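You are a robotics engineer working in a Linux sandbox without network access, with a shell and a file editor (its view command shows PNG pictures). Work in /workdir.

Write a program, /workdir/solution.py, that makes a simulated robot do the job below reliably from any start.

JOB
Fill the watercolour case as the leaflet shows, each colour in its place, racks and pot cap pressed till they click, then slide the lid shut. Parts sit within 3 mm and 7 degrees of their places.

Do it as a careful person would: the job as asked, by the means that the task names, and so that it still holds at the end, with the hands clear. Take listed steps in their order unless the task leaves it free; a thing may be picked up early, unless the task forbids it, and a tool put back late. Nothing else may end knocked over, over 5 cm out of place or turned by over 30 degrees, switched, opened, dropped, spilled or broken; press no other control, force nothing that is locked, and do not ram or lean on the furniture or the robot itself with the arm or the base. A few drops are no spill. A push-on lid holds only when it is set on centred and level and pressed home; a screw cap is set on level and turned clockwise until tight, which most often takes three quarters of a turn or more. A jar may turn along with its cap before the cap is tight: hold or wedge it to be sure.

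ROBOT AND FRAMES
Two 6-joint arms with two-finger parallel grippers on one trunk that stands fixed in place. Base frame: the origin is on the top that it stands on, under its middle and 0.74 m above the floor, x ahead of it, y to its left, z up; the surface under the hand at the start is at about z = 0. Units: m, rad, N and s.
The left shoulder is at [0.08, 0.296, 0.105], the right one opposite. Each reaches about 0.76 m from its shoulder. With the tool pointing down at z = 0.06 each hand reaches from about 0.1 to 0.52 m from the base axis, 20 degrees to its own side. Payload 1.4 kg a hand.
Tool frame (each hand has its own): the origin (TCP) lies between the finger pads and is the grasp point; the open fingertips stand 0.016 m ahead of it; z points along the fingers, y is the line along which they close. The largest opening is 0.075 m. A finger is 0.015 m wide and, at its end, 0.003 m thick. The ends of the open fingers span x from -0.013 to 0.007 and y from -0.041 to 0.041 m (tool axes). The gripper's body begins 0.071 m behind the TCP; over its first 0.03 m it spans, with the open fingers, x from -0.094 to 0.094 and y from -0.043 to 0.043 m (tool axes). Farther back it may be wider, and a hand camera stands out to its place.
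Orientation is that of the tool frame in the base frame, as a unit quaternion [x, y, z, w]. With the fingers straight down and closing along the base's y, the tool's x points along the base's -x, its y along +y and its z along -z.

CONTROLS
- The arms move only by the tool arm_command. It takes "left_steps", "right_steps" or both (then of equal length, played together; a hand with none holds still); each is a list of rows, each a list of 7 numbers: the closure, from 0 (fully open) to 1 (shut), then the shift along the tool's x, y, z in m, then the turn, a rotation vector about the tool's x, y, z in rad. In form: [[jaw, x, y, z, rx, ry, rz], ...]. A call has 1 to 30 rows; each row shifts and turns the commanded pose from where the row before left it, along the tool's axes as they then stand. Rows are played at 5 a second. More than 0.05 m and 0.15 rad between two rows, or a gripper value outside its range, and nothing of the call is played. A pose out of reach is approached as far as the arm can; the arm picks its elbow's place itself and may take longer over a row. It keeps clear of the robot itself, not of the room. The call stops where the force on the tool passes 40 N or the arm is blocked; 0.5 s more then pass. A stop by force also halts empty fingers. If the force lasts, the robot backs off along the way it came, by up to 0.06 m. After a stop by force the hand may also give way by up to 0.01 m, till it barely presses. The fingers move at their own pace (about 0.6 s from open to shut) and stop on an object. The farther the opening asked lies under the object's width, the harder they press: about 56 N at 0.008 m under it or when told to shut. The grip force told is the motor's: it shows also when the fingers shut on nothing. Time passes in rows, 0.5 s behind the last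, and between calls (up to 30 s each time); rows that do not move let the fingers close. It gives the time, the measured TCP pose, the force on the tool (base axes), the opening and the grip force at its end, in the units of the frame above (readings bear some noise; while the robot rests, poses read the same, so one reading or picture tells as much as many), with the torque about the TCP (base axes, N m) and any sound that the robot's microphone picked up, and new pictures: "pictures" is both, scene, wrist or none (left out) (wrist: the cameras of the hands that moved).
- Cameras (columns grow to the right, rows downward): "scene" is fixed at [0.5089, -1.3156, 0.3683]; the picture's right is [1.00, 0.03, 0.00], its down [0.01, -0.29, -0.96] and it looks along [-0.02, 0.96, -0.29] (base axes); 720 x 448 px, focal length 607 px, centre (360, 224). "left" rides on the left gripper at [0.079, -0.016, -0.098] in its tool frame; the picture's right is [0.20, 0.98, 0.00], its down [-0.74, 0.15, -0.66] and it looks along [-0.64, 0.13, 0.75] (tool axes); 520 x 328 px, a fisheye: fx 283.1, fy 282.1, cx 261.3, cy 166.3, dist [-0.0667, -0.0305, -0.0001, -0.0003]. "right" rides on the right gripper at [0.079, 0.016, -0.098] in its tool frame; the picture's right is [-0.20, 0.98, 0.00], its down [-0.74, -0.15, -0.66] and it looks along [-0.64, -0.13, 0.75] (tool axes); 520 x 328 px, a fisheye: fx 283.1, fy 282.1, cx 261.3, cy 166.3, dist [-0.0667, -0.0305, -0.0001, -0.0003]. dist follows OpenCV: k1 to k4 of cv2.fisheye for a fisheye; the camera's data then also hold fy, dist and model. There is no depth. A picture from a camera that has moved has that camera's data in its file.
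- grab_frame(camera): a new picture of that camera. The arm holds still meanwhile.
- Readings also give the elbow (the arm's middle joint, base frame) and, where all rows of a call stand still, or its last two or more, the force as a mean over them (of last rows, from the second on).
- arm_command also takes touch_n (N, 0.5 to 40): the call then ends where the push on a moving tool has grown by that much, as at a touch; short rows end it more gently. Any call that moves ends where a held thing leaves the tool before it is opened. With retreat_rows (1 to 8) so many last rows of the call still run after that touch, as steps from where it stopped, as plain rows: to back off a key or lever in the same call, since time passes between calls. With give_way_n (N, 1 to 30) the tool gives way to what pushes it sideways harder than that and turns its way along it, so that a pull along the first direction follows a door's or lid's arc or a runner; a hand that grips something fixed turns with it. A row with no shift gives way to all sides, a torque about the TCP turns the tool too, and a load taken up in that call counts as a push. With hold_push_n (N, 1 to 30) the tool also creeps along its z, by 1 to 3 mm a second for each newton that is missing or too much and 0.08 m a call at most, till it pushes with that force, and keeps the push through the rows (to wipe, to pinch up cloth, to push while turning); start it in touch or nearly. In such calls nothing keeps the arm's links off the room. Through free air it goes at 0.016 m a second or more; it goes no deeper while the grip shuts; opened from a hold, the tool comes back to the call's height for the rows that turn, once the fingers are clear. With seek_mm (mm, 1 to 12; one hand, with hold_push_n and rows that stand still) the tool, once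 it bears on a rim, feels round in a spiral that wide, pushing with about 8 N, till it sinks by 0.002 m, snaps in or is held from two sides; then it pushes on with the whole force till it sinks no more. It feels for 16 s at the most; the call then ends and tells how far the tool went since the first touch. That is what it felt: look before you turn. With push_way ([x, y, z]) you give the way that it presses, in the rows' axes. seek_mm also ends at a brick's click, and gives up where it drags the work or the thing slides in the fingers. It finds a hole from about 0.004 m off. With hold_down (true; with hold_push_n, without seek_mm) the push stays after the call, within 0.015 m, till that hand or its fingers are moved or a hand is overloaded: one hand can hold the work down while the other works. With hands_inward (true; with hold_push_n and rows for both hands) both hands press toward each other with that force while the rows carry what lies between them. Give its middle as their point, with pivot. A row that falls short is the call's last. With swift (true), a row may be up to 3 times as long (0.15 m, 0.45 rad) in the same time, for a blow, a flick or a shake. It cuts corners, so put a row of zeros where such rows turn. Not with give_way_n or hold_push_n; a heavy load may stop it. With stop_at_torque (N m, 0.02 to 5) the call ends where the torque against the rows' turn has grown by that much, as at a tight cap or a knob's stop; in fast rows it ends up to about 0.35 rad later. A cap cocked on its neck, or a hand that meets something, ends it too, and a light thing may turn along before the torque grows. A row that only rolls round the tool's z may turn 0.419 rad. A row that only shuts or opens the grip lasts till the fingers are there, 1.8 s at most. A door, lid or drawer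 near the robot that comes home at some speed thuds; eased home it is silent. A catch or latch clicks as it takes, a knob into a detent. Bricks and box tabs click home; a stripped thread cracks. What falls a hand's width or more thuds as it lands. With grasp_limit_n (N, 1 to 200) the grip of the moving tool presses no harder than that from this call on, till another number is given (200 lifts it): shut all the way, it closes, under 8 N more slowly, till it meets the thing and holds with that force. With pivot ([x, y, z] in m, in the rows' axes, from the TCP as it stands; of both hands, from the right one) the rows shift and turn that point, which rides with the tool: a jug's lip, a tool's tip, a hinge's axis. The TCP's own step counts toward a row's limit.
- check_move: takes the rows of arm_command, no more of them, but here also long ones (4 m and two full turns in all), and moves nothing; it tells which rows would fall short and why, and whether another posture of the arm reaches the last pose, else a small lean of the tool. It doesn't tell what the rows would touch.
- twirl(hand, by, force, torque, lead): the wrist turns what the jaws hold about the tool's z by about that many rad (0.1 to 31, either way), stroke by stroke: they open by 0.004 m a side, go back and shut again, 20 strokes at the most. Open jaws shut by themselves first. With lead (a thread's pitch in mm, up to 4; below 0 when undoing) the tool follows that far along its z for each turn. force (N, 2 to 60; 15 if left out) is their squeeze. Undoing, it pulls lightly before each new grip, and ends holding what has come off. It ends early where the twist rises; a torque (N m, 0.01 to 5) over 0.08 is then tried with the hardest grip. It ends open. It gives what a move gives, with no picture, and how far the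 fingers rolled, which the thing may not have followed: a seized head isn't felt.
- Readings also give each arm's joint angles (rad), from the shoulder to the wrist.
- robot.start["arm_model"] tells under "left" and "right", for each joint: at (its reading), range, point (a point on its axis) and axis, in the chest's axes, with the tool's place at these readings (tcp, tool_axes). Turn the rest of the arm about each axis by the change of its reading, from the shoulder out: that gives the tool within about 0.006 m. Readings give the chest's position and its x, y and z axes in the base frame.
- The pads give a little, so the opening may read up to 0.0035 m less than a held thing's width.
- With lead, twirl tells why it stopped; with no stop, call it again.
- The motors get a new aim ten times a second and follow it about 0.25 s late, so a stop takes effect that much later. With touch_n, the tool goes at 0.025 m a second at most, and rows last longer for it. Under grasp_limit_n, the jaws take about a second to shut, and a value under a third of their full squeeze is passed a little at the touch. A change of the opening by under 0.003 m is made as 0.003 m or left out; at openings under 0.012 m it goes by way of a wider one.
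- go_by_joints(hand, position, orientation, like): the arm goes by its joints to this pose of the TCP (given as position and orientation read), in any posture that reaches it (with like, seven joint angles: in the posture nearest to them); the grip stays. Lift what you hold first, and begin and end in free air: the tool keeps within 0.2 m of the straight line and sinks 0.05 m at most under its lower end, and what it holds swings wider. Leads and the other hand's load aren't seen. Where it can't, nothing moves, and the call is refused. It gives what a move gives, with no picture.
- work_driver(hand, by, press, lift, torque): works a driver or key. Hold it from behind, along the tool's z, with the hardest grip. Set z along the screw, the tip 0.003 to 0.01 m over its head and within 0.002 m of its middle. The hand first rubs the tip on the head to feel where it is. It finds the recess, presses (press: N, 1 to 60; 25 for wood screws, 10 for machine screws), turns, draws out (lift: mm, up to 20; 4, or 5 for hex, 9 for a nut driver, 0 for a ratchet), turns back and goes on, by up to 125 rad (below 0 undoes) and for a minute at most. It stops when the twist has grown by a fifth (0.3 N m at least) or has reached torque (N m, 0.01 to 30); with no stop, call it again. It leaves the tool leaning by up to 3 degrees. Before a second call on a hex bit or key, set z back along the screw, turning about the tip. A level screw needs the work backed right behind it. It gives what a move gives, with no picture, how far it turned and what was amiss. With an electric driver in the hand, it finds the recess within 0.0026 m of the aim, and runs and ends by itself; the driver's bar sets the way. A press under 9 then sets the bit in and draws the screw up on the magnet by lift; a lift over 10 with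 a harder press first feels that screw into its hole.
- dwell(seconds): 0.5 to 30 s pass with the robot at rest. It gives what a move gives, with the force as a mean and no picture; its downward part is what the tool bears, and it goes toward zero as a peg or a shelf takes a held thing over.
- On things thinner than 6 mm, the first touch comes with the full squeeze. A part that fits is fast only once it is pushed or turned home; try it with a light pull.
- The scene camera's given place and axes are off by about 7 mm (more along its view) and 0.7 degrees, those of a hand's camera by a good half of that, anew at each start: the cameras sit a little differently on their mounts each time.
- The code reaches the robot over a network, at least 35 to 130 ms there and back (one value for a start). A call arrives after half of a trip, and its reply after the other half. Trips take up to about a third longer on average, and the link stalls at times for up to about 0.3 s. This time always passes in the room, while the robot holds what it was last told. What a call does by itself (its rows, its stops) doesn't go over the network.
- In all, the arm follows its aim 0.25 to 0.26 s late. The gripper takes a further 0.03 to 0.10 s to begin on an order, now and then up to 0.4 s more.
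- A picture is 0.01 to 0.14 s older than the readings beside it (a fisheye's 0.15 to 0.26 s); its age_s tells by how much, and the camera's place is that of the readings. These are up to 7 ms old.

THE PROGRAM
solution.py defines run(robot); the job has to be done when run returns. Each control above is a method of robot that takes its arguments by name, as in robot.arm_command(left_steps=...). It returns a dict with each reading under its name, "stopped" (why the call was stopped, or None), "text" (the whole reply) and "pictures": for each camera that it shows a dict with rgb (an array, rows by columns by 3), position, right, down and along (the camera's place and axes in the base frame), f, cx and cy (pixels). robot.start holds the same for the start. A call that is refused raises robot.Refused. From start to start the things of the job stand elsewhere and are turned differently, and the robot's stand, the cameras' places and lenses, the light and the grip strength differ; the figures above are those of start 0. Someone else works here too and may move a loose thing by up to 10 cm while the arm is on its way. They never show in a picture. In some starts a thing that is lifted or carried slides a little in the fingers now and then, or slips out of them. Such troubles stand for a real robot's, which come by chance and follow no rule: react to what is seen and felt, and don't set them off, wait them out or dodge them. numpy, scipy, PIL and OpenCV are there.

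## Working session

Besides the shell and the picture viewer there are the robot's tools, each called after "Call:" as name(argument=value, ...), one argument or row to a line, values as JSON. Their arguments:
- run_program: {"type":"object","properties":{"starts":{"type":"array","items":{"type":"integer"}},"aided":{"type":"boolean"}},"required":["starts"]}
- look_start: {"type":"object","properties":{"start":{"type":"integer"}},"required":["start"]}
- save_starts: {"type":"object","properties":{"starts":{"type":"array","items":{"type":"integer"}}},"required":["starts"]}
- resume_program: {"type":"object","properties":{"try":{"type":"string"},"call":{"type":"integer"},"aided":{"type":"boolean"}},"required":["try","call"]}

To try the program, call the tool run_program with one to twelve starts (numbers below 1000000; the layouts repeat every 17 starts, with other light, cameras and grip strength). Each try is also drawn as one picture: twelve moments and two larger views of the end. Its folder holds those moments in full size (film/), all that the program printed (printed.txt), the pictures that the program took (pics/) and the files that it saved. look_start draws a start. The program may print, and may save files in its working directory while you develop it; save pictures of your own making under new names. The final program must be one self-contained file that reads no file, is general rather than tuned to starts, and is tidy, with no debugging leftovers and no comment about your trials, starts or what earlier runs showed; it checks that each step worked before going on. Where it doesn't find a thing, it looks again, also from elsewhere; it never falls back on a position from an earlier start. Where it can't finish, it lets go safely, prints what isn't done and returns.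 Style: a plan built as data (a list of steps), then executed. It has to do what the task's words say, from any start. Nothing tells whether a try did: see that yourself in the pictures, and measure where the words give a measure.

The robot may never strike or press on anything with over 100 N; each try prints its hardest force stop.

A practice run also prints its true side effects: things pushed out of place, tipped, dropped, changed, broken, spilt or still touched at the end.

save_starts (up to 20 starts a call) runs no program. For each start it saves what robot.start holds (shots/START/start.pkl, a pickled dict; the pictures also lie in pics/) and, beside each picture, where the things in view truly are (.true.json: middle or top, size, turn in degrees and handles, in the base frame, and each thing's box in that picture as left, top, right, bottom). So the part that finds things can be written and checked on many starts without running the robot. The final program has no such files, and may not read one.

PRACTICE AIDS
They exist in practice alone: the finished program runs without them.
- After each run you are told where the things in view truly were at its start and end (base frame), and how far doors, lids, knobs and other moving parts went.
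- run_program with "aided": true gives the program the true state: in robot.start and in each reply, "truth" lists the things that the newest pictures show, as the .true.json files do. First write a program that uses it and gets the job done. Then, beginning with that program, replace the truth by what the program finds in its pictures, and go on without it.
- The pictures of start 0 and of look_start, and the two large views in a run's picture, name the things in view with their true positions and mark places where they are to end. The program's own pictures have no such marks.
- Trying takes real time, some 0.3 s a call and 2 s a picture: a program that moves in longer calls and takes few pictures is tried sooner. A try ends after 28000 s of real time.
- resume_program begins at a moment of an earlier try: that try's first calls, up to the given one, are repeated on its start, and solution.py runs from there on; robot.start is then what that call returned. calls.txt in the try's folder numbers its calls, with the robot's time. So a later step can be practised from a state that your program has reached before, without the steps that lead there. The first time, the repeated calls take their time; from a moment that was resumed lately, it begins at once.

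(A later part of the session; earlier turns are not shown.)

```bash
cd /workdir && cat src/k_handler.py
```

```text
# ---------------------------------------------------------------- handling things on the bench

GRIP_FORCES = {"pan": 56, "rack": 56, "well": 20, "pot": 20, "cap": 20, "brush": 25, "lid": 56, "case": 56, "board": 56}
HELD_DOUBT = np.diag([0.001, 0.0007, 0.0005, 0.01, 0.015, 0.01]) ** 2
SLIP_DOUBT = np.diag([0.0025, 0.001, 0.004, 0.02, 0.15, 0.02]) ** 2
CASE_DOUBT = (0.003, 0.003, 0.003, 0.01, 0.01, 0.02)
NO_FORCE = np.zeros(3)


def close_fit(view, kind, wire, T, doubt, reaches, **options):
    """A fit in one close picture."""
    noise = depth_noise(view, kind, T)
    found = fit(view, wire, T, doubt + noise, reaches, paint_at(view, kind, T), **options)
    found.T = nudge(T, doubt @ np.linalg.solve(doubt + noise, between(T, found.T)))
    return found


def mottling(view, kind, T, hidden):
    """How far the tone over a round part's upper end departs from an even slope; None without a clear look from above."""
    disc = np.c_[(*combinations(around(1, 0.08), around(1, 0.08), [1]),)]
    disc = disc[norm(disc[:, :2]) < 1]
    points = apply(T, disc * (0.015, 0.015, 2 * kind.half[2]))
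    pixels = view.project(points)
    shown = view.sees(pixels) & ~hidden(points, view.eye)
    if shown.mean() < 0.85 or unit(view.eye - apply(T, kind.middle))[2] < 0.75:
        return None
    tones = np.log(sample(cv2.GaussianBlur(view.tone, (0, 0), 1), pixels[shown]).mean(1))
    return np.std(tones - disc[shown] @ np.linalg.lstsq(disc[shown], tones, rcond=None)[0])


def openness(view, kind, T, hidden):
    """From 0 to 1, how much the upper end of an upright hollow part looks open; None if too little of it shows."""
    if kind is POT_KIND:    # its rim is too thin to show, but its closed end is plain
        return None if (seen := mottling(view, kind, T, hidden)) is None else ramp(seen, 0.015, 0.065)
    mouth, shade = ring(kind.mouth, 2 * kind.half[2] / MM, BRIGHT, count=64) * (1, 1, 1, -1, -1, -1, 1), 1
    if kind is CAP_KIND:    # in a shallow mouth only the far wall shows, darker than the floor
        toward = unit(apply(inv(T), view.eye) * (1, 1, 0))
        mouth = mouth[mouth[:, :3] @ toward < -0.4 * MM * kind.mouth]
        inward = apply(T, mouth[:, :3]) + MM * np.arange(20)[:, None, None] * (T[:3, :3] @ toward)
        tones = np.median(sample(view.tone, view.project(inward)).sum(2), 1)
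        shade = ramp(np.median(tones[11:]) / tones[1:7].min(), 1, 1.5)
    found = fit(view, lambda eye, up: mouth, T, [0.0003] * 3 + [0.005] * 3, (2,), hidden=hidden)
    return shade * found.score if found.count > 0.75 * len(mouth) else None


def way_up(view, kind, T, hidden):
    """The pose of a hollow part that stands on one end, overturned if a picture shows that it is the other end."""
    seen = openness(view, kind, T if T[2, 2] > 0 else T @ kind.overturn, hidden)
    open_above = (T[2, 2] > 0) != (kind is CAP_KIND)
    note("  mouth", seen, open_above)
    return T @ kind.overturn if seen is not None and (seen < 0.33 if open_above else seen > 0.55) else T


class Handler:
    """Finds, takes, puts down and drags things, with one arm at a time while the other is parked."""

    def __init__(self, robot):
        self.robot, self.arms = robot, [Arm(robot, "left"), Arm(robot, "right")]
        self.room, self.busy = None, self.arms[0]
        self.hands = []     # the arms that are near enough to the bench to be of use
        self.home = None    # where the board with the lid stood

    def use(self, arm):
        if self.busy is not arm:
            self.room.travel(self.busy, self.room.parked(self.busy))
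            self.busy = arm

    def go(self, arm, tool):
        """Travel to a pose of the tool and take a picture there."""
        self.use(arm)
        self.room.travel(arm, arm.reach(tool[None])[0], still=2)
        return self.room.look(arm)

    def draw_back(self, arm):
        arm.glide(hover(arm.tool, 0.015), hover(arm.tool), still=2)
        return self.room.look(arm)

    def look_round(self, arm, point, views):
        """A picture of a point from another side than the views have it from; None if the arm has no such pose."""
        room = self.room
        tools = pose(point) @ rot_z(heading(point - arm.root)) @ SLANTS @ shift(z=-0.085)
        rays = unit(apply(tools, arm.mount[:3, 3]) - point)
        apart = np.min([np.full(len(rays), 0.5)] + [norm(rays - unit(view.eye - point)) for view in views], 0)
        q = inverse(arm.root, tools)
        able = (arm.slack(q) > 0.05) & (rays[:, 2] > 0.6)
        able[able] = room.clearance(arm, q[able], arm.gap) > 0.012
        hidden = room.behind_walls(point + 0.15 * rays, point + 0.003 * UP)
        worths = apart + 0.8 * rays[:, 2] - 0.06 * np.abs(q - arm.q).max(1) - 0.4 * hidden
        return self.go(arm, tools[able][worths[able].argmax()]) if able.any() else None

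    def aligned(self, views):
        """Views of the case, shifted so that they agree on its place."""
        views = [copy(view) for view in views]
        for view, case in zip(views, [self.spot_case(view, 0.014) for view in views]):
            view.T = self.room.case.T @ inv(case) @ view.T
        return views

    def viewer(self, point):
        """The arm that is best placed to look at a point."""
        return min(self.hands, key=lambda arm: abs(norm(point - arm.root) - 0.3) - 0.15 * (arm is self.busy))

    def look_closely(self, points):
        """Views of each of some points from two sides."""
        views = []
        for point in points:
            arm, own = self.viewer(point), []
            for _ in range(2):
                own += filter(None, [self.look_round(arm, point, own)])
            views += own
        return views

    def survey(self):
        """Find the bench with the scene camera, then all that is on it with the hands' cameras."""
        view = View(self.robot.grab_frame(camera="scene")["pictures"]["scene"])
        view.balance(grey_gain(view.rgb, ~view.blocked))
        view.blocked |= view.cover_balls(np.vstack([arm.balls() for arm in self.arms] + [MAST_BALLS]))
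        for arm in self.arms:
            arm.sync()
        bench = find_bench(view)
        if bench is None:
            for arm in self.arms:
                arm.follow([moved(arm, arm.q, 0.06 * UP)])
            raise Trouble("the leaflet and the boards were not found")
        room = self.room = Room(self.arms, bench)
        points = bench_points(room)

        def away(arm):
            return norm(arm.root[:2] - apply(bench, (-0.25, 0, 0))[:2])

        main, second = sorted(self.arms, key=away)
        self.busy, hands = second, [main, second][:1 + (away(second) < 0.6)]
        self.use(main)
        views = scan(room, main, points, 5, (0, FULL_GAP, 0.03))
        if second in hands:
            self.use(second)
            own, others = (norm(points[:, :2] - arm.root[:2]) for arm in (second, main))
            views += scan(room, second, points[own < np.clip(others + 0.15, 0.35, away(second) + 0.05)], 14, (0, FULL_GAP, 0.03))
        calibrate(room, views)
        find_parts(room, views, points)
        idle = room.other(self.busy)
        room.travel(idle, room.parked(idle))
        self.hands, self.home = hands, room.boards[1].T

    def search(self, middle=None):
        """Look anew at all that lies round a point, or on the whole table, and closely at what isn't clear."""
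        room, views, case_views = self.room, [], []

        def within(points, radius):
            return norm(points[..., :2] - (points if middle is None else middle)[..., :2]) < radius

        points = bench_points(room, whole=True)
        points = points[within(points, 0.24)]
        reaches = np.array([norm(points[:, :2] - arm.root[:2]) - 0.12 * (arm is self.busy) for arm in self.hands])
        for arm in sorted(self.hands, key=lambda arm: arm is not self.busy):
            own = points[reaches.argmin(0) == self.hands.index(arm)]
            if len(own) > 8:
                self.use(arm)
                views += scan(room, arm, own, 3)
        if within(room.case.middle, 0.17):
            room.put_case(relocate(room, room.case, views))
        for board in room.boards:
            if board.drags and within(board.middle, 0.17):
                board.T = relocate(room, board, views)
        if within(room.case.middle, 0.22):
            case_views = self.aligned(self.look_closely(apply(room.case.T, MM * np.array([[-60, 0, 25], [55, 0, 25]]))))
        held = [arm.held for arm in self.arms]
        known = [part for part in room.parts if part.seat is not None or part in held or not within(part.middle, 0.17)]
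        room.lost += [part for part in room.parts if part not in known]
        room.parts = list(known)
        find_parts(room, views, points, case_views, least=0.35)
        note("search", len(views), "views; found", [(p.colour or p.kind.name, round(p.score, 2)) for p in room.parts[len(known):]], len(room.parts))
        unclear = [part for part in room.parts[len(known):] if part.score < 0.65]
        room.lost = [part for part in room.lost if not part.among([other for other in room.parts if other not in unclear])]
        unclear += [part for part in room.lost if within(part.middle, 0.17) and not part.among(room.parts, False)][-3:]
        if unclear:
            views += self.look_closely([part.middle for part in unclear if not room.case.covers(part)])
            room.parts, hints = known, room.parts[len(known):]
            find_parts(room, views, points, case_views, hints)
            note("  again", [(p.colour or p.kind.name, round(p.score, 2)) for p in room.parts if p.seat is None], len(room.parts))

    def recover(self, everywhere):
        """After a trouble: get the hand clear, look anew round it or everywhere, and put down what it holds."""
        room, arm = self.room, self.busy
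        if not self.hands:
            return
        if not arm.synced:
            arm.sync()
        part, middle = arm.held, arm.tool[:3, 3]
        room.mishaps.append(arm.tool)
        if part is not None and (part.seat is not None or arm.empty):
            arm.held = None
            room.parts = [other for other in room.parts if other is not part or part.seat is not None]
        if arm.held is None and arm.gap > arm.opening + (0.002 if arm.opening else 0.001):
            arm.grip(min(arm.gap + 0.01, FULL_GAP))
        way = room.way_out(arm, arm.q, np.clip(0.09 - middle[2], 0.01, 0.06))
        arm.follow([moved(arm, arm.q, share * way) for share in np.linspace(0.2, 1, 5)], 0.012)
        self.search(None if everywhere else middle)
        for arm in self.hands:
            if arm.held is not None:
                self.put_away(arm)

    def spot(self, part, view, reach=0.01, height=0.0015):
        """Fit a thing that should lie at rest in a picture; height is the doubt in that."""
        kind, room = part.kind, self.room
        if part is room.case:
            return self.spot_case(view)
        if kind is not LID_KIND and room.behind_walls(apply(part.T, kind.rim), view.eye).mean() > 0.8:
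            note("spot: hidden")
            return part.T
        view = view.without([apply(other.T, other.kind.corners) for other in room.parts
                             if other is not part and other.seat is not None and other.kind is PAN_KIND])
        size, height = kind.half.max(), max(height, 0.003 * ramp(unit(view.eye - part.middle)[2], 0.5, 0.2))
        T = sweep(view, kind.wire, part.T, reach, 0 if kind.round and part.T[2, 2] > 0.9 else reach / 3 / size / DEG, size)
        guesses = [T]
        for grow in (0.003, -0.003) * (reach > 0.005 and part.seat is None):
            rest = room.settled(kind, levelled(T), grow)
            if all(norm(between(guess, rest)[3:]) > 0.08 for guess in guesses):
                guesses.append(rest)
        fits = [close_fit(view, kind, kind.wire, guess, np.diag([0.003, 0.003, height, lean, lean, 0.05]) ** 2, (6, 4, 2.5),
                          hidden=None if kind is LID_KIND else room.behind_walls)
                for guess in guesses for lean in [0.004 + 0.1 * norm(between(guess, levelled(guess))[3:])]]
        found = max(fits, key=lambda found: found.score + 0.03 * (found is fits[0]))
        note("spot", kind.name, part.colour, ["%.2f" % f.score for f in fits], between(part.T, found.T), "tilt %.0f" % (tilt_of(found.T) / DEG))
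        if found.score < (0.22 if reach < 0.005 else 0.33 if kind is PAN_KIND and not room.case.covers(part) else 0.4):
            room.phantoms.append((kind, part.middle))
            raise Trouble(f"the {kind.name} is not where it was")
        if found.score > 0.33:
            part.T = found.T
        if kind is BRUSH_KIND:
            part.T = part.T @ brush_amiss([view], [part.T])
        if kind.mouth and reach > 0.005 and abs(part.T[2, 2]) > 0.9 and unit(view.eye - part.middle)[2] > 0.6:
            part.T = way_up(view, kind, part.T, room.behind_walls)
        if kind is PAN_KIND and reach > 0.005 and part.T[2, 2] > 0.7 and (tone := top_tone(view, kind, part.T)) is not None:
            part.paints.append(tone)
            room.name_paints()
            likeliest = min(PAINTS, key=lambda name: unlike(tone, PAINTS[name]))
            note("  colour", part.colour, likeliest, "%.1f" % unlike(tone, PAINTS[likeliest]), tone)
            if part.colour != likeliest and (part.colour is None or unlike(tone, PAINTS[part.colour]) > 15):
                room.phantoms.append((kind, part.middle))
                raise Trouble(f"the pan is not {part.colour}")
        return part.T

    def spot_held(self, arm, view):
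        """Fit the held part in a picture; it counts as having slipped only if that fits clearly better."""
        kind, T, turn = arm.held.kind, view.tool @ arm.hold, both_parts(view.tool)
        wire = kind.wire if T[2, 3] > MM * CASE_HEIGHT else kind.upper_wire
        fits = [close_fit(view, kind, wire, T, turn @ doubt @ turn.T, reaches, hidden=self.room.behind_walls,
                          blocked=view.off_lens if kind is PAN_KIND else None)
                for doubt, reaches in ((HELD_DOUBT, (5, 3, 2)), (SLIP_DOUBT, (6, 4, 3, 2)), (SLIP_DOUBT, (20, 12, 8, 5, 3, 2)))]
        found = max(fits, key=lambda found: found.score + 0.06 * (found is fits[0]))
        note("held", ["%.2f" % f.score for f in fits], found.count, between(arm.hold, inv(view.tool) @ found.T), "gap %.1f" % (arm.gap / MM))
        if arm.empty:
            raise Trouble(f"the {kind.name} slipped out of the fingers")
        if found.score > 0.3:
            arm.hold = inv(view.tool) @ found.T
        arm.held.T = view.tool @ arm.hold

    def spot_case(self, view, reach=0.01):
        """The case's pose as a picture has it, if that is within reach of the last one."""
        room = self.room
        racks = [part for part in room.parts if part.kind is RACK_KIND and part.seat is not None]
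        view = view.without([apply(part.T, part.kind.corners) for part in room.parts
                             if part not in racks and (part.kind is not LID_KIND or part.seat is not None)])
< truncated lines 266-269 >
..., tops[~behind(tops[:, :3], eye, CASE_WALLS)]])

        fits = [fit(view, wire, T, CASE_DOUBT, (6, 4, 2.5))
                for T in (room.case.T, sweep(view, wire, room.case.T, reach, 300 * reach, 0.1))]
        found = fits[fits[1].score > fits[0].score + 0.03]
        note("case %.2f n %d" % (found.score, found.count), between(room.case.T, found.T))
        if found.score < 0.45 or norm((found.T - room.case.T)[:2, 3]) > reach + 0.005:
            raise Trouble("the case is not where it was")
        room.put_case(found.T)
        return found.T

    def feel(self, arm, part, grasp):
        """Touch the ground on both sides of a small part, which tells its height better than pictures; False if it can't."""
        room, tips = self.room, np.vstack([TIP + (0, side * (grasp.opening / 2 + 0.001), 0) for side in (1, -1)])
        if part.kind in LARGE_KINDS:
            return False

        def heights(tool):
            return np.array([(apply(tool, tips)[:, 2] - room.support(apply(tool, tips), grow)).min() for grow in (0.003, -0.003)])

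        wanted, rest = part.T @ shift(y=-0.01 * grasp.by_rim) @ grasp.T, room.settled(part.kind, levelled(part.T))
        error = part.middle[2] - apply(rest, part.kind.middle)[2]
        if abs(error) > 0.012 or heights(wanted)[1] - error > 0.016:
            return False
        floor = shift(z=error - heights(wanted)[1]) @ wanted
        arm.glide(hover(wanted, 0.012), shift(z=0.006) @ floor, still=2)
        step = np.clip(14 * arm.give(UP), 0.003, 0.014)
        for depth in np.arange(step - 0.006, step + 0.0075, step):
            before = apply(arm.tool, PAD)[2]
            arm.glide(shift(z=-depth) @ floor, still=2)
            if before - apply(arm.tool, PAD)[2] < 0.7 * step:
                break
        felt = min(heights(arm.tool), key=lambda height: abs(height - error))
        note("feel: seen %.1f felt" % (error / MM), heights(arm.tool) / MM, arm.force, "step %.0f depth %.0f" % (step / MM, depth / MM))
        if abs(felt - error) > 0.007 and abs(felt) > 0.004:
            return False
        ray = unit(part.middle - apply(hover(wanted), arm.mount[:3, 3]))
        way = ray * ray[2] + 0.12 * UP
        part.T = pose((felt - error) * way / way[2]) @ part.T
        return True

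    def approach(self, part, move):
        """Bring the open hand over a thing and look at it; False if the move then turns out not to suit."""
        arm, room, colour = move.arm, self.room, part.colour
        equal = inv(part.T) @ move.start
        part.T, arm.opening = move.start, move.grasp.opening
        if part.seat is not None:
            part.seat = part.seat @ equal
        view = self.go(arm, hover(part.T @ move.grasp.T))
        if part.kind is not BOARD_KIND:
            self.spot(part, view, 0.016 if part.kind.round else 0.01, 0.004)
        if part.kind in LARGE_KINDS:
            return norm(between(move.start, part.T)[3:]) < 0.22
        rim = apply(room.case.T, CASE_RIM + MM * CASE_HEIGHT * UP)
        if norm(rim - part.middle).min() < 0.1 and view.sees(view.project(rim)).mean() > 0.3:
            self.spot_case(view)
        seen = shift(z=apply(move.start, part.kind.middle)[2] - part.middle[2]) @ part.T
        gap = room.clearance(arm, arm.reach((seen @ move.grasp.T)[None]), arm.opening, None, room.boxes([part]))[0]
        if gap > -0.0015 and part.colour == colour and norm(between(move.start, seen)[3:]) < 0.22:
            return True
        note("replan gap %.1f" % (gap / MM), between(move.start, seen))
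        part.T = seen
        return False

    def descend(self, part, move):
        """Lower the open fingers to a thing that they have approached, and look at it from there."""
        arm, grasp = move.arm, move.grasp
        felt = self.feel(arm, part, grasp)
        if not felt:
            arm.glide(hover(part.T @ grasp.T, 0.015), part.T @ grasp.T, still=2)
        if part.kind not in (CASE_KIND, BOARD_KIND, BRUSH_KIND):
            self.spot(part, self.room.look(arm), 0.01 if grasp.by_rim else 0.004, 0.0004 if felt else 0.0015)

    def seize(self, part, move):
        """Shut the fingers across a thing; gives its pose in the tool frame."""
        arm, grasp, kind = move.arm, move.grasp, part.kind
        self.descend(part, move)
        wanted, allowed = part.T @ grasp.T, np.array([0.002, 0.003, 0.001]) * (3 if kind in LARGE_KINDS else 1.5 if kind.round else 1)
        for attempt in range(5):
            miss = np.abs(arm.miss(wanted))
            note("miss", arm.miss(wanted) / MM)
            if np.any(miss > allowed):
                arm.glide(*[hover(wanted, 0.01 + miss[2])] * int(attempt > 0 or miss[2] > 0.008), wanted, pace=0.008, still=2)
            if arm.settle(wanted, allowed * (1 + attempt / 3)):
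                break
        else:
            raise Trouble(f"the hand did not get to the {kind.name}")
        arm.grip(0, grasp_limit_n=GRIP_FORCES[kind.name])
        miss = arm.miss(wanted)
        note("gap %.1f" % (arm.gap / MM), arm.reply[arm.name + "_grip_force"], miss / MM)
        if not -0.005 < arm.gap - grasp.width < 0.003:
            self.room.phantoms.append((kind, part.middle))
            arm.grip(max(grasp.opening, min(arm.gap + 0.01, FULL_GAP)))
            raise Trouble(f"the {kind.name} was not gripped")
        return pose(-miss * (1, 0, 1)) @ inv(grasp.shut)

    def pinch(self, part, move):
        """Hook a cup by its near rim, tip it till its wall lies along the fingers and shut them; gives its pose in the tool frame."""
        arm, grasp, kind = move.arm, move.grasp, part.kind
        tall, tilt, end = 2 * kind.half[2], tilt_of(grasp.T @ DOWN), yaw_of(grasp.shut @ DOWN)
        self.descend(part, move)

        def tool(back, height):
            return part.T @ astride(kind, back, height, tilt, arm.opening, end)

        def creep(goal, way):
            """Slide the lower fingertip over the ground till it is so far back from where the wall was; gives how far it is."""
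            for back in goal + way * np.arange(0, 0.01, 0.0015):
                arm.glide(tool(back, -0.003), pace=0.003, forces=(-1.2 * UP,), still=2)
                back = -arm.miss(tool(0, 0)) @ (tool(0, 0)[:3, :3].T @ part.T[:3, 1])
                note("creep %.1f %.1f" % (goal / MM, back / MM), arm.miss(tool(0, 0)) @ (tool(0, 0)[:3, :3].T @ part.T[:3, :3]) / MM, "gap %.1f" % (arm.gap / MM), truth(kind.name))
                if way * (goal - back) < 0.001:
                    break
            return back

        arm.glide(tool(0.005, 0.007), pace=0.006, still=2)
        arm.settle(tool(0.005, 0.007), (0.0012, 0.003, 0.003))
        arm.glide(tool(0.005, -0.002), pace=0.004, forces=(NO_FORCE, -UP))
        creep(0, -1)
        arm.opening = (tall - 0.003) * np.sin(tilt) + 0.0025
        start = creep(-0.003, -1)
        creep(start + 0.3 * tall, 1)
        arm.opening -= 0.0035
        creep(start + 0.56 * tall, 1)
        arm.grip(0, grasp_limit_n=GRIP_FORCES[kind.name])
        note("pinch gap %.1f" % (arm.gap / MM), truth(kind.name))
        return inv(grasp.shut)

    def take(self, part, move):
        arm = move.arm
        arm.hold, arm.held, arm.grasp = (self.pinch if move.grasp.by_rim else self.seize)(part, move), part, move.grasp
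        self.room.carried.append(part)
        arm.glide(hover(arm.tool), pace=0.02, still=2)
        if arm.empty:
            raise Trouble(f"the {part.kind.name} did not come along")

    def let_go(self, arm, opening):
        arm.push(NO_FORCE, still=1)
        arm.held.T, arm.held = arm.tool @ arm.hold, None
        arm.grip(opening)

    def put(self, part, move):
        arm, planned = move.arm, move.end @ inv(move.arm.hold)
        self.spot_held(arm, self.go(arm, hover(planned)))
        wanted = move.end @ inv(arm.hold)
        if self.room.clearance(arm, arm.reach(wanted[None]), arm.gap)[0] < -0.002:     # it has turned in the fingers
            points = apply(planned @ arm.hold, part.kind.rim)
            wanted = shift(z=max(0, (self.room.support(points, 0) - points[:, 2]).max())) @ planned
        arm.glide(hover(wanted, 0.012), still=0)
        arm.glide(shift(z=0.002) @ wanted, pace=0.006, still=0)
        arm.glide(shift(z=-0.003) @ wanted, pace=0.003, forces=(NO_FORCE, -1.5 * UP))
        note("put", between(wanted, arm.tool))
        if part.kind is CAP_KIND and abs(move.end[2, 2]) < 0.5:
            self.roll_over(arm)
        self.let_go(arm, move.grasp.opening)
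        part.T = self.room.settled(part.kind, levelled(part.T))
        self.spot(part, self.draw_back(arm), 0.014)

    def roll_over(self, arm):
        """Let a cap that stands on its edge turn in a light grip, till it is bound to fall on its open end."""
        cap = arm.tool @ arm.hold
        way = -unit(cap[:3, 2] * (1, 1, 0))
        arm.grip(0, grasp_limit_n=5)
        arm.glide(pose(0.018 * way - 0.004 * UP) @ arm.tool, pace=0.004, forces=(-3 * UP, 2 * way - 3 * UP), still=2)
        arm.hold = inv(arm.tool) @ pose(cap[:3, 3] + 0.017 * way)

    def put_away(self, arm):
        """Stand what an arm holds on a free place."""
        move = first_move(self.room, [arm], arm.held, None)
        if move is None:
            raise Trouble(f"there is no place to put the {arm.held.kind.name}")
        note("== put away", "tilt %.0f" % (tilt_of(move.end @ inv(arm.hold) @ DOWN) / DEG), "lean %.0f" % (tilt_of(move.end) / DEG))
        self.put(arm.held, move)

    def slide(self, part, path, pull):
        """Take hold of the case, its lid or a board and slide it as far along a path as an arm can, against a friction of pull N."""
        move, path = farthest_move(self.room, self.hands, part, path)
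        note("== slide", part.kind.name, move.arm.name, len(path))
        self.approach(part, move)
        arm, hold = move.arm, self.seize(part, move)
        tools = (path @ inv(path[0]) @ arm.tool @ hold if part.kind is LID_KIND else path) @ inv(hold)
        arm.glide(*tools[1:], forces=pull * unit(np.diff(apply(tools, PAD), axis=0) * (1, 1, 0)))
        note("slid", between(tools[-1], arm.tool), arm.force)
        arm.push(NO_FORCE, still=1)
        arm.grip(move.grasp.opening)
        return arm.tool @ hold

    def drag(self, drag):
        """Press the shut fingers on a thing and draw it along."""
        arm, part, room = drag.arm, drag.part, self.room
        tip, before = fingertip(drag.tool), part.T
        spot = apply(inv(before) @ drag.tool, tip)
        note("== drag", part.colour or part.kind.name, "gain %.1f" % drag.gain, spot / MM, drag.way / MM, "tilt %.0f" % (tilt_of(drag.tool @ DOWN) / DEG))
        arm.opening, part.drags = 0, part.drags + 1
        self.spot(part, self.go(arm, hover(drag.tool)), height=0.004)
        touch = pose(apply(part.T, spot) - apply(before, spot)) @ drag.tool
        press = -(3 + 0.6 * part.kind.weight) * UP
        pull = press + 0.5 * (part.kind.weight - press[2]) * unit(drag.way)
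        arm.glide(hover(touch, 0.012), shift(z=0.002) @ touch, pace=0.008, still=0)
        arm.glide(shift(z=-0.002) @ touch, pace=0.002, forces=(NO_FORCE, press), point=tip)
        start = apply(arm.tool, tip)
        note("touch", between(touch, arm.tool), arm.force)
        ways = np.outer(np.linspace(0, 1, 5), drag.way)
        heights = np.array([apply(room.settled(part.kind, levelled(dragged(part, start, way))), spot)[2] for way in ways])
        ways[:, 2] = np.minimum(heights - heights[0], 0) - 0.002
        arm.glide(*pose(ways[1:]) @ touch, pace=0.008, forces=(pull,), point=tip)
        way = (apply(arm.tool, tip) - start) * (1, 1, 0)
        note("drawn", way / MM, between(pose(drag.way) @ touch, arm.tool), arm.force)
        arm.push(NO_FORCE, still=1)
        part.T = room.settled(part.kind, levelled(dragged(part, start, way)))
        self.spot(part, self.draw_back(arm), 0.018, 0.004)

    def make_room(self, for_board):
        """Drag the case by a wall to where the lid can be slid in, if need be out of the board's way; gives the arms that can do that."""
        room = self.room
        toward = unit(min(((arm.root - self.home[:3, 3]) * (1, 1, 0) for arm in self.hands), key=norm))
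        swept = [(pose(way * toward) @ self.home, *BOARD_KIND.boxes[0]) for way in (0, 0.1)]

        def cost_of(places):
            in_the_way = ramp(room.plan_gap(places, CASE_RIM, swept), 0.01, -0.03)
            return np.min([entry_costs(arm, places) for arm in self.hands], 0) + 8 * in_the_way * for_board

        def fitters(place, spare=0):
            arm = min(self.hands, key=lambda arm: entry_costs(arm, place))
            return [arm] if lid_fits(room, arm, place, spare) else []

        for _ in range(6):
            path = case_path(room, cost_of, fitters)
            if path is None:
                return fitters(room.case.T)
            room.put_case(self.slide(room.case, path, 5.5))
            self.spot_case(self.draw_back(self.busy))
        raise Trouble("the case would not go where it is wanted")

    def move_board(self, board, path):
        """Slide the lid's board by a brush rest, and look where it and the lid have got to."""
        board.drags += 1
        before, board.T = board.T, level(self.slide(board, path, 3.5))
        for part in self.room.parts:
            if part.seat is None and Part(BOARD_KIND, before).covers(part):
                part.T = board.T @ inv(before) @ part.T
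            elif part.seat is None and Part(BOARD_KIND, before).covers(part, 0.025):
                part.T = self.room.settled(part.kind, levelled(part.T))
        self.draw_back(self.busy)
        self.search(board.middle)
        note("BOARD", between(self.home, board.T))

    def bring_nearer(self, part):
        """Drag a part, or the board under or in front of it, to where it is easier to take; False if that can't be done."""
        room, board, kind = self.room, self.room.boards[1], part.kind

        def cost_of(poses):
            return remoteness(room, self.hands, kind, poses)

        def by_board():
            if board.drags > 2 or not board.covers(part, 0.06) or cost_of(part.T) < 2:
                return False
            if kind is not LID_KIND:
                self.make_room(True)
            path = board_path(room, board, lambda poses: cost_of(poses @ inv(board.T) @ part.T))
            if path is not None:
                self.move_board(board, path)
            return path is not None

        def by_fingertip():
            if part.drags > 4 or kind in (WELL_KIND, POT_KIND) and part.T[2, 2] > 0.7 or kind is BRUSH_KIND or room.case.covers(part):
                return False
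            drag = best_drag(room, self.hands, part,
                             lambda poses: cost_of(poses) + 0.8 * uneven(room, kind, poses) * (kind is not LID_KIND))
            if drag is not None:
                self.drag(drag)
            return drag is not None

        return by_board() or by_fingertip() if kind is LID_KIND else by_fingertip() or by_board()
```

```bash
cd /workdir && grep -n -v -E "^[0-9]+ [0-9.]+ s (arm_command|grab_frame|go_by_joints)$" runs/088_start266/calls.txt | head -20; ls runs/088_start266/pics/*.png | head -3; python3 sh.py 088_start266 60 330 6 0.5 3
```

```text
runs/088_start266/pics/000_left.png
runs/088_start266/pics/000_right.png
runs/088_start266/pics/000_scene.png
[60, 71, 85, 95, 115, 131, 149, 166, 184, 195, 214, 228, 245, 258, 268, 280, 290, 299, 308, 322]
```

View /workdir/runs/088_start266/film.png

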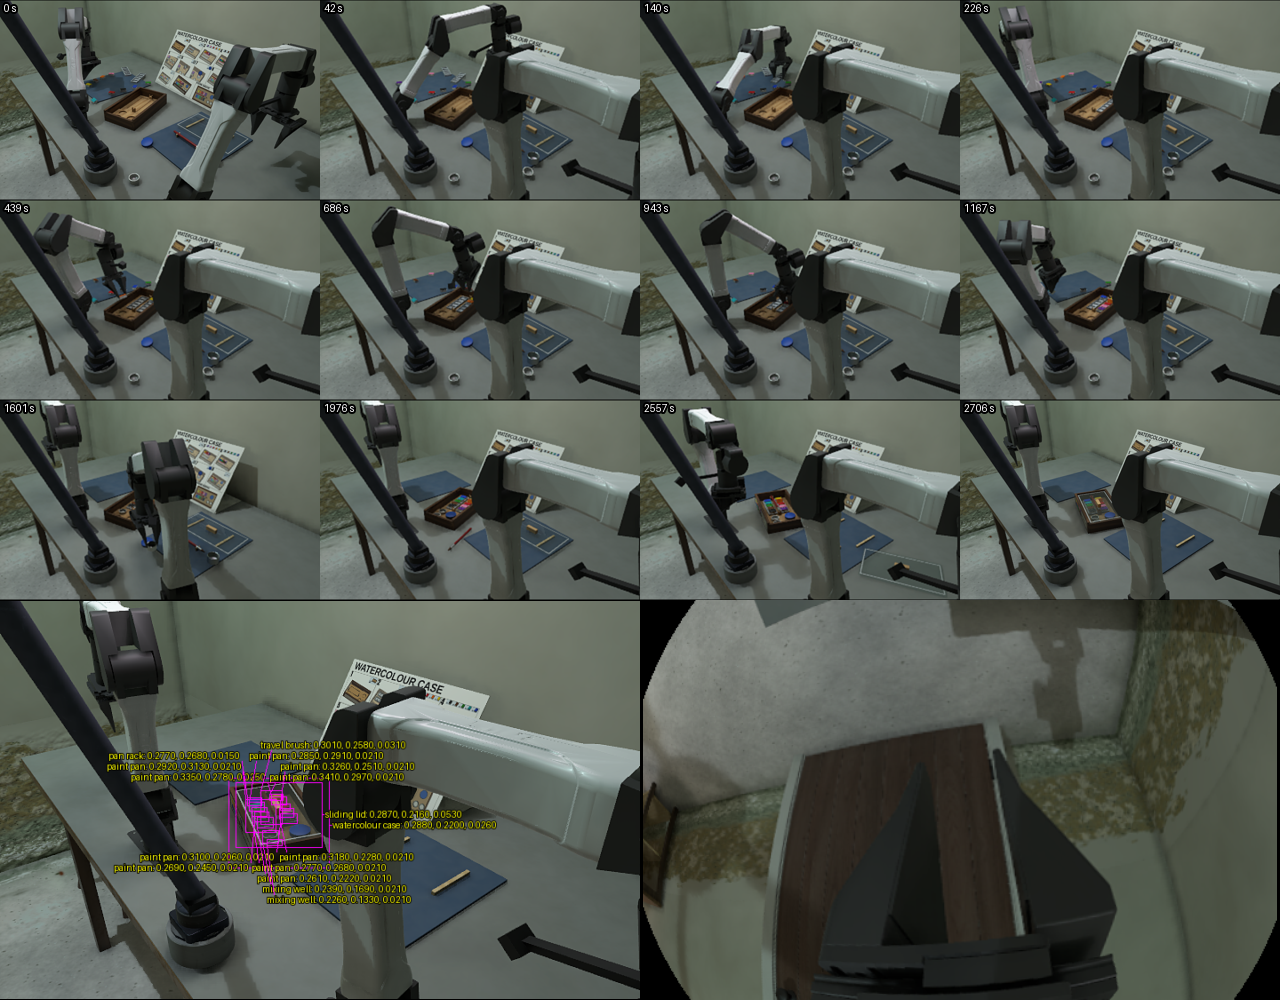

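```bash
cd /workdir && python3 sh.py 088_start266 185 520 6 0.5 3
```

```text
[188, 205, 220, 232, 251, 260, 274, 283, 293, 302, 312, 326, 341, 351, 366, 377, 387, 396, 406, 415, 424, 434, 450, 462, 472, 482, 492, 501, 510, 519]
```

View /workdir/pics/a.png

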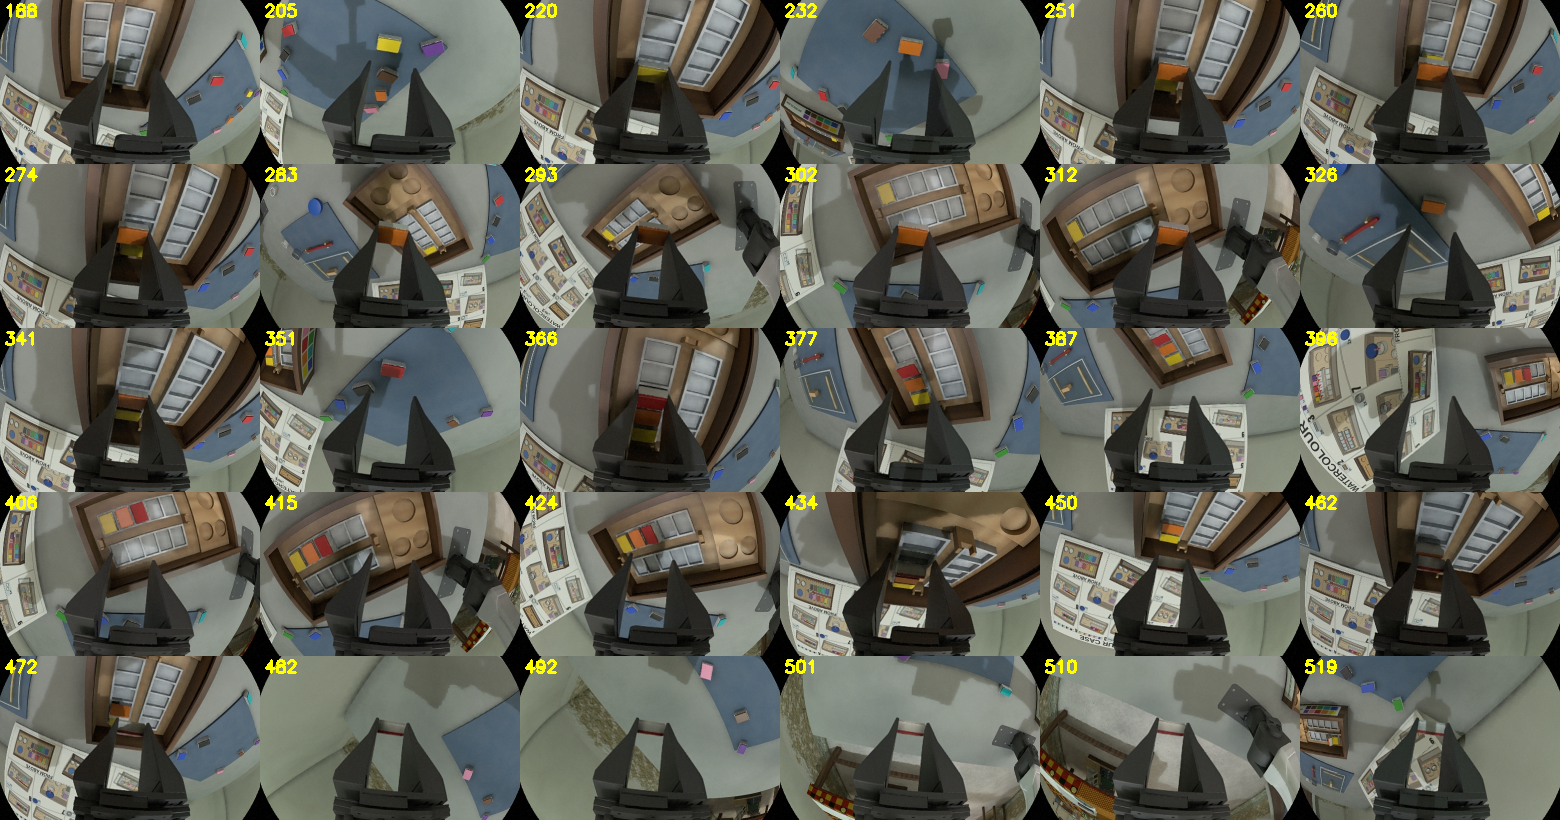

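```bash
cd /workdir && python3 sh.py 088_start266 336 425 5 0.72 1
```

```text
[341, 345, 348, 351, 354, 361, 366, 370, 373, 377, 380, 384, 387, 390, 393, 396, 400, 403, 406, 409, 412, 415, 418, 421, 424]
```

View /workdir/pics/a.png

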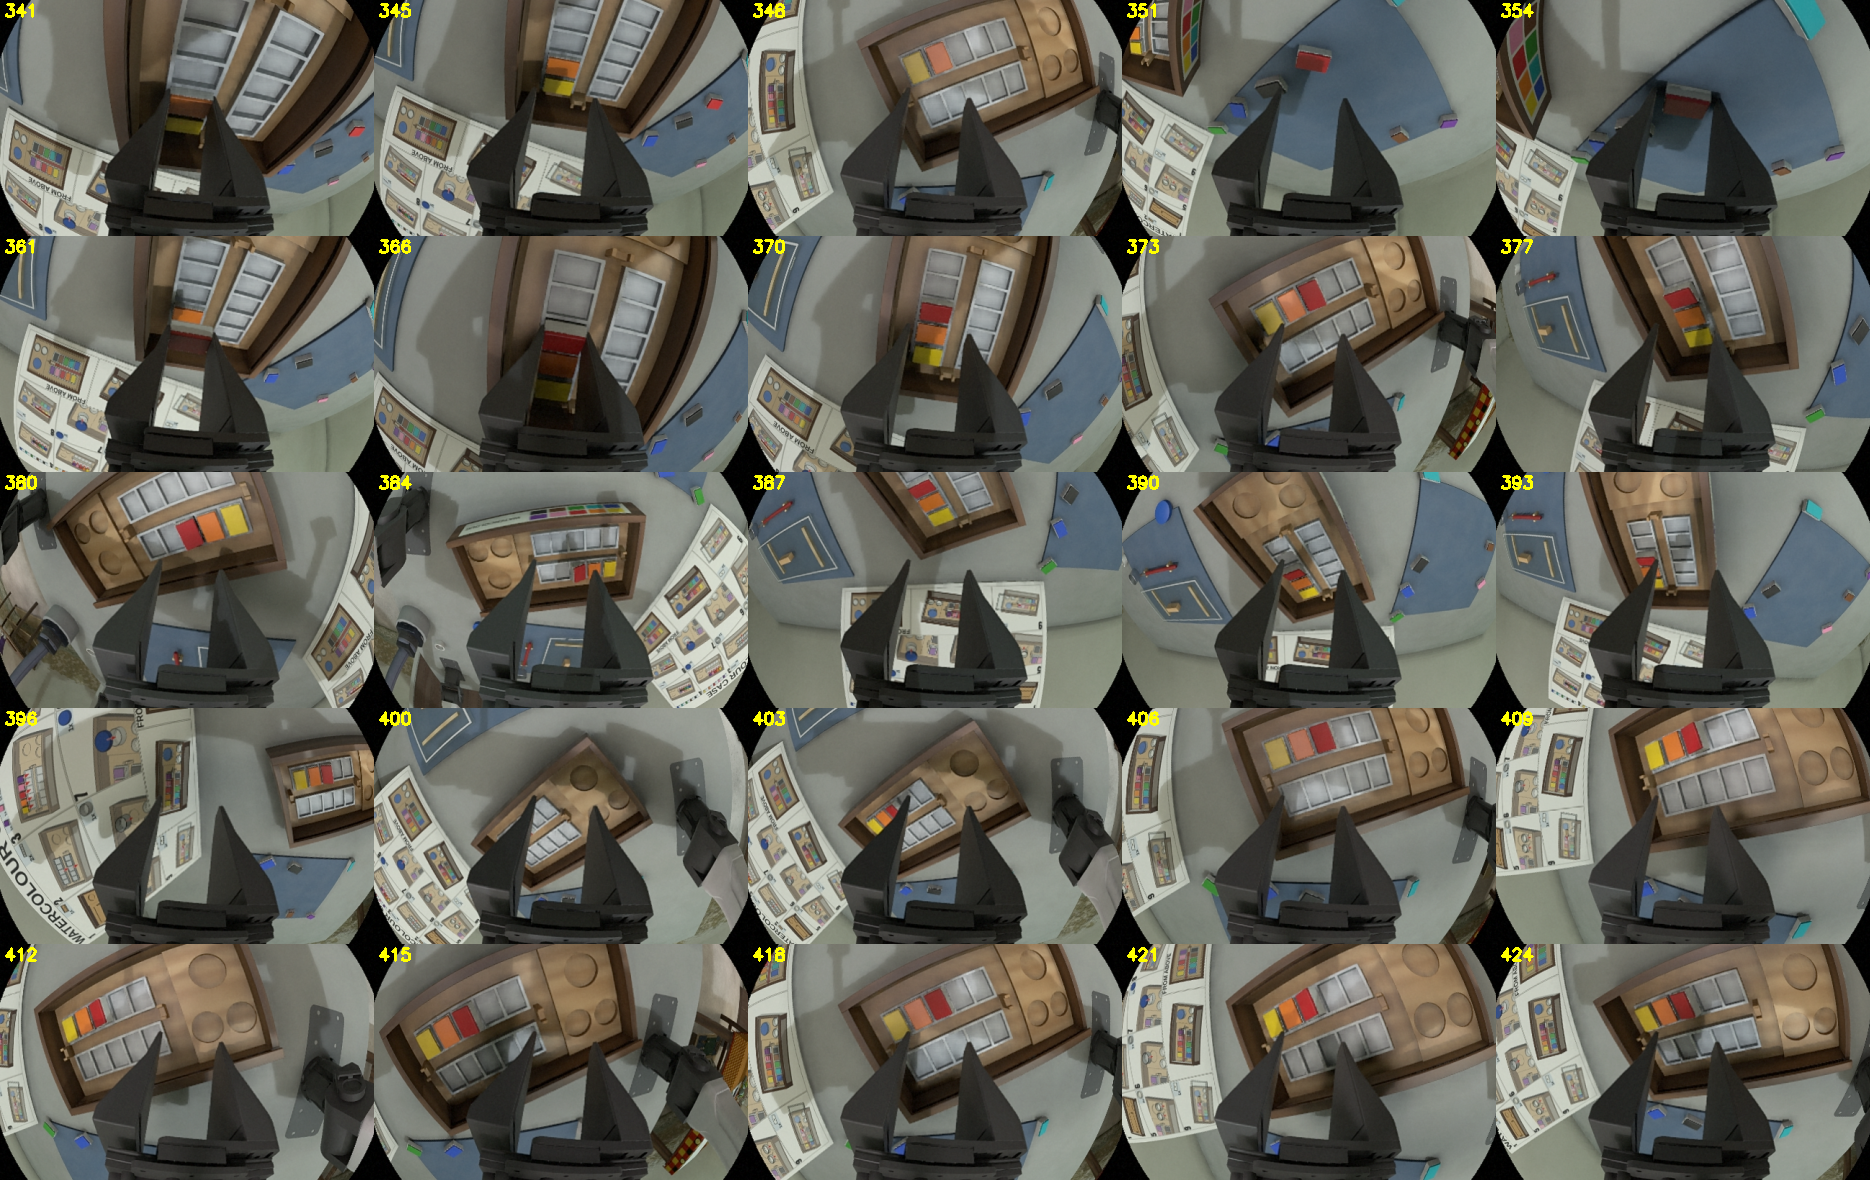

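```bash
cd /workdir && cat > cr.py <<'E'
# cr.py RUN cols scale n1 n2 ... : sheet of chosen pictures (nearest numbers)
import sys,glob,os,cv2,numpy as np
r,c,s=sys.argv[1],int(sys.argv[2]),float(sys.argv[3])
d=sorted(glob.glob('/workdir/runs/%s*'%r))[0]
ps=sorted((int(os.path.basename(p).split('_')[0]),p) for p in glob.glob(d+'/pics/*.png') if 'scene' not in p)
ims=[]
for k in map(int,sys.argv[4:]):
    n,p=min(ps,key=lambda x:abs(x[0]-k))
    im=cv2.resize((255*(cv2.imread(p)/255.)**.8).astype(np.uint8),None,fx=s,fy=s,interpolation=cv2.INTER_AREA if s<1 else cv2.INTER_CUBIC); cv2.putText(im,str(n),(4,16),0,.55,(0,255,255),2); ims.append(im)
ims+=[0*ims[0]]*(-len(ims)%c)
cv2.imwrite('/workdir/pics/a.png',np.vstack([np.hstack(ims[k:k+c]) for k in range(0,len(ims),c)]))
E
python3 sh.py 088_start266 425 760 1 0.1 1; python3 cr.py 088_start266 4 0.85 427 430 434 445 450 455 458 462 466 469 472 476
```

```text
[428, 431, 434, 442, 448, 450, 455, 457, 462, 465, 470, 472, 476, 479, 482, 485, 488, 492, 495, 498, 501, 504, 507, 510, 513, 516, 519, 522, 526, 529, 532, 535, 538, 541, 544, 547, 550, 557, 560, 563, 566, 569, 572, 575, 578, 581, 584, 588, 591, 596, 599, 602, 605, 609, 616, 619, 622, 628, 634, 636, 641, 643, 648, 652, 655, 658, 662, 670, 675, 677, 682, 686, 689, 693, 696, 702, 707, 709, 714, 718, 721, 726, 729, 736, 741, 745, 748, 751, 754]
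```

View /workdir/pics/a.png

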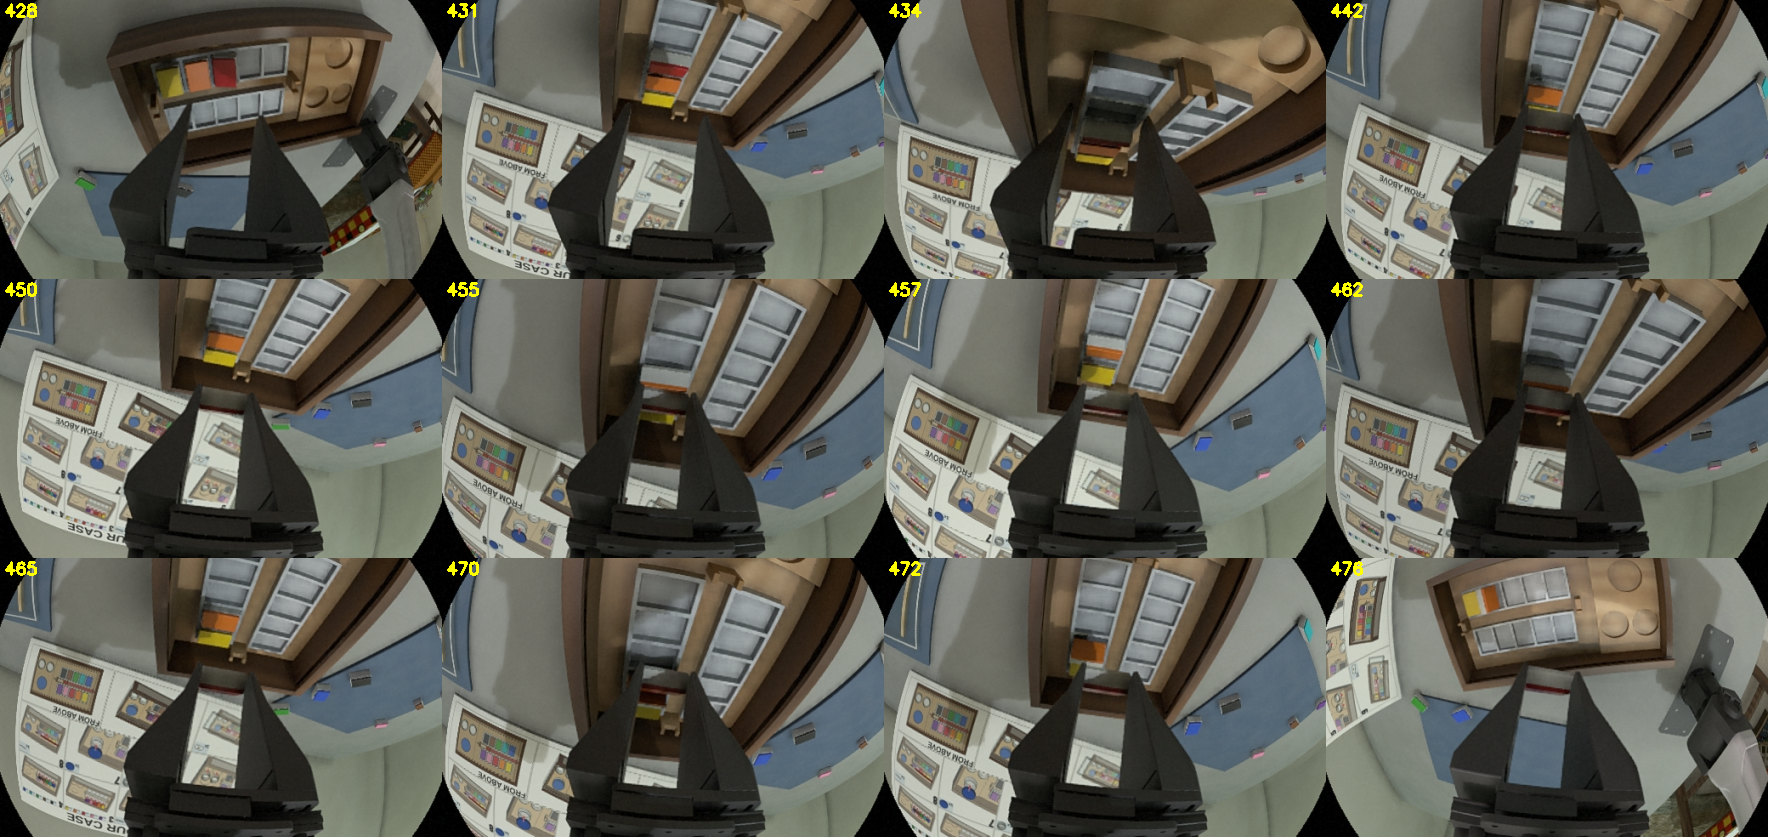

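```bash
cd /workdir && python3 sh.py 088_start267 200 520 7 0.5 3; cp pics/a.png pics/b.png
```

```text
[204, 218, 235, 249, 260, 269, 279, 288, 298, 310, 319, 329, 339, 349, 358, 369, 378, 387, 396, 406, 415, 424, 436, 449, 459, 468, 477, 487, 497, 507, 516]
```

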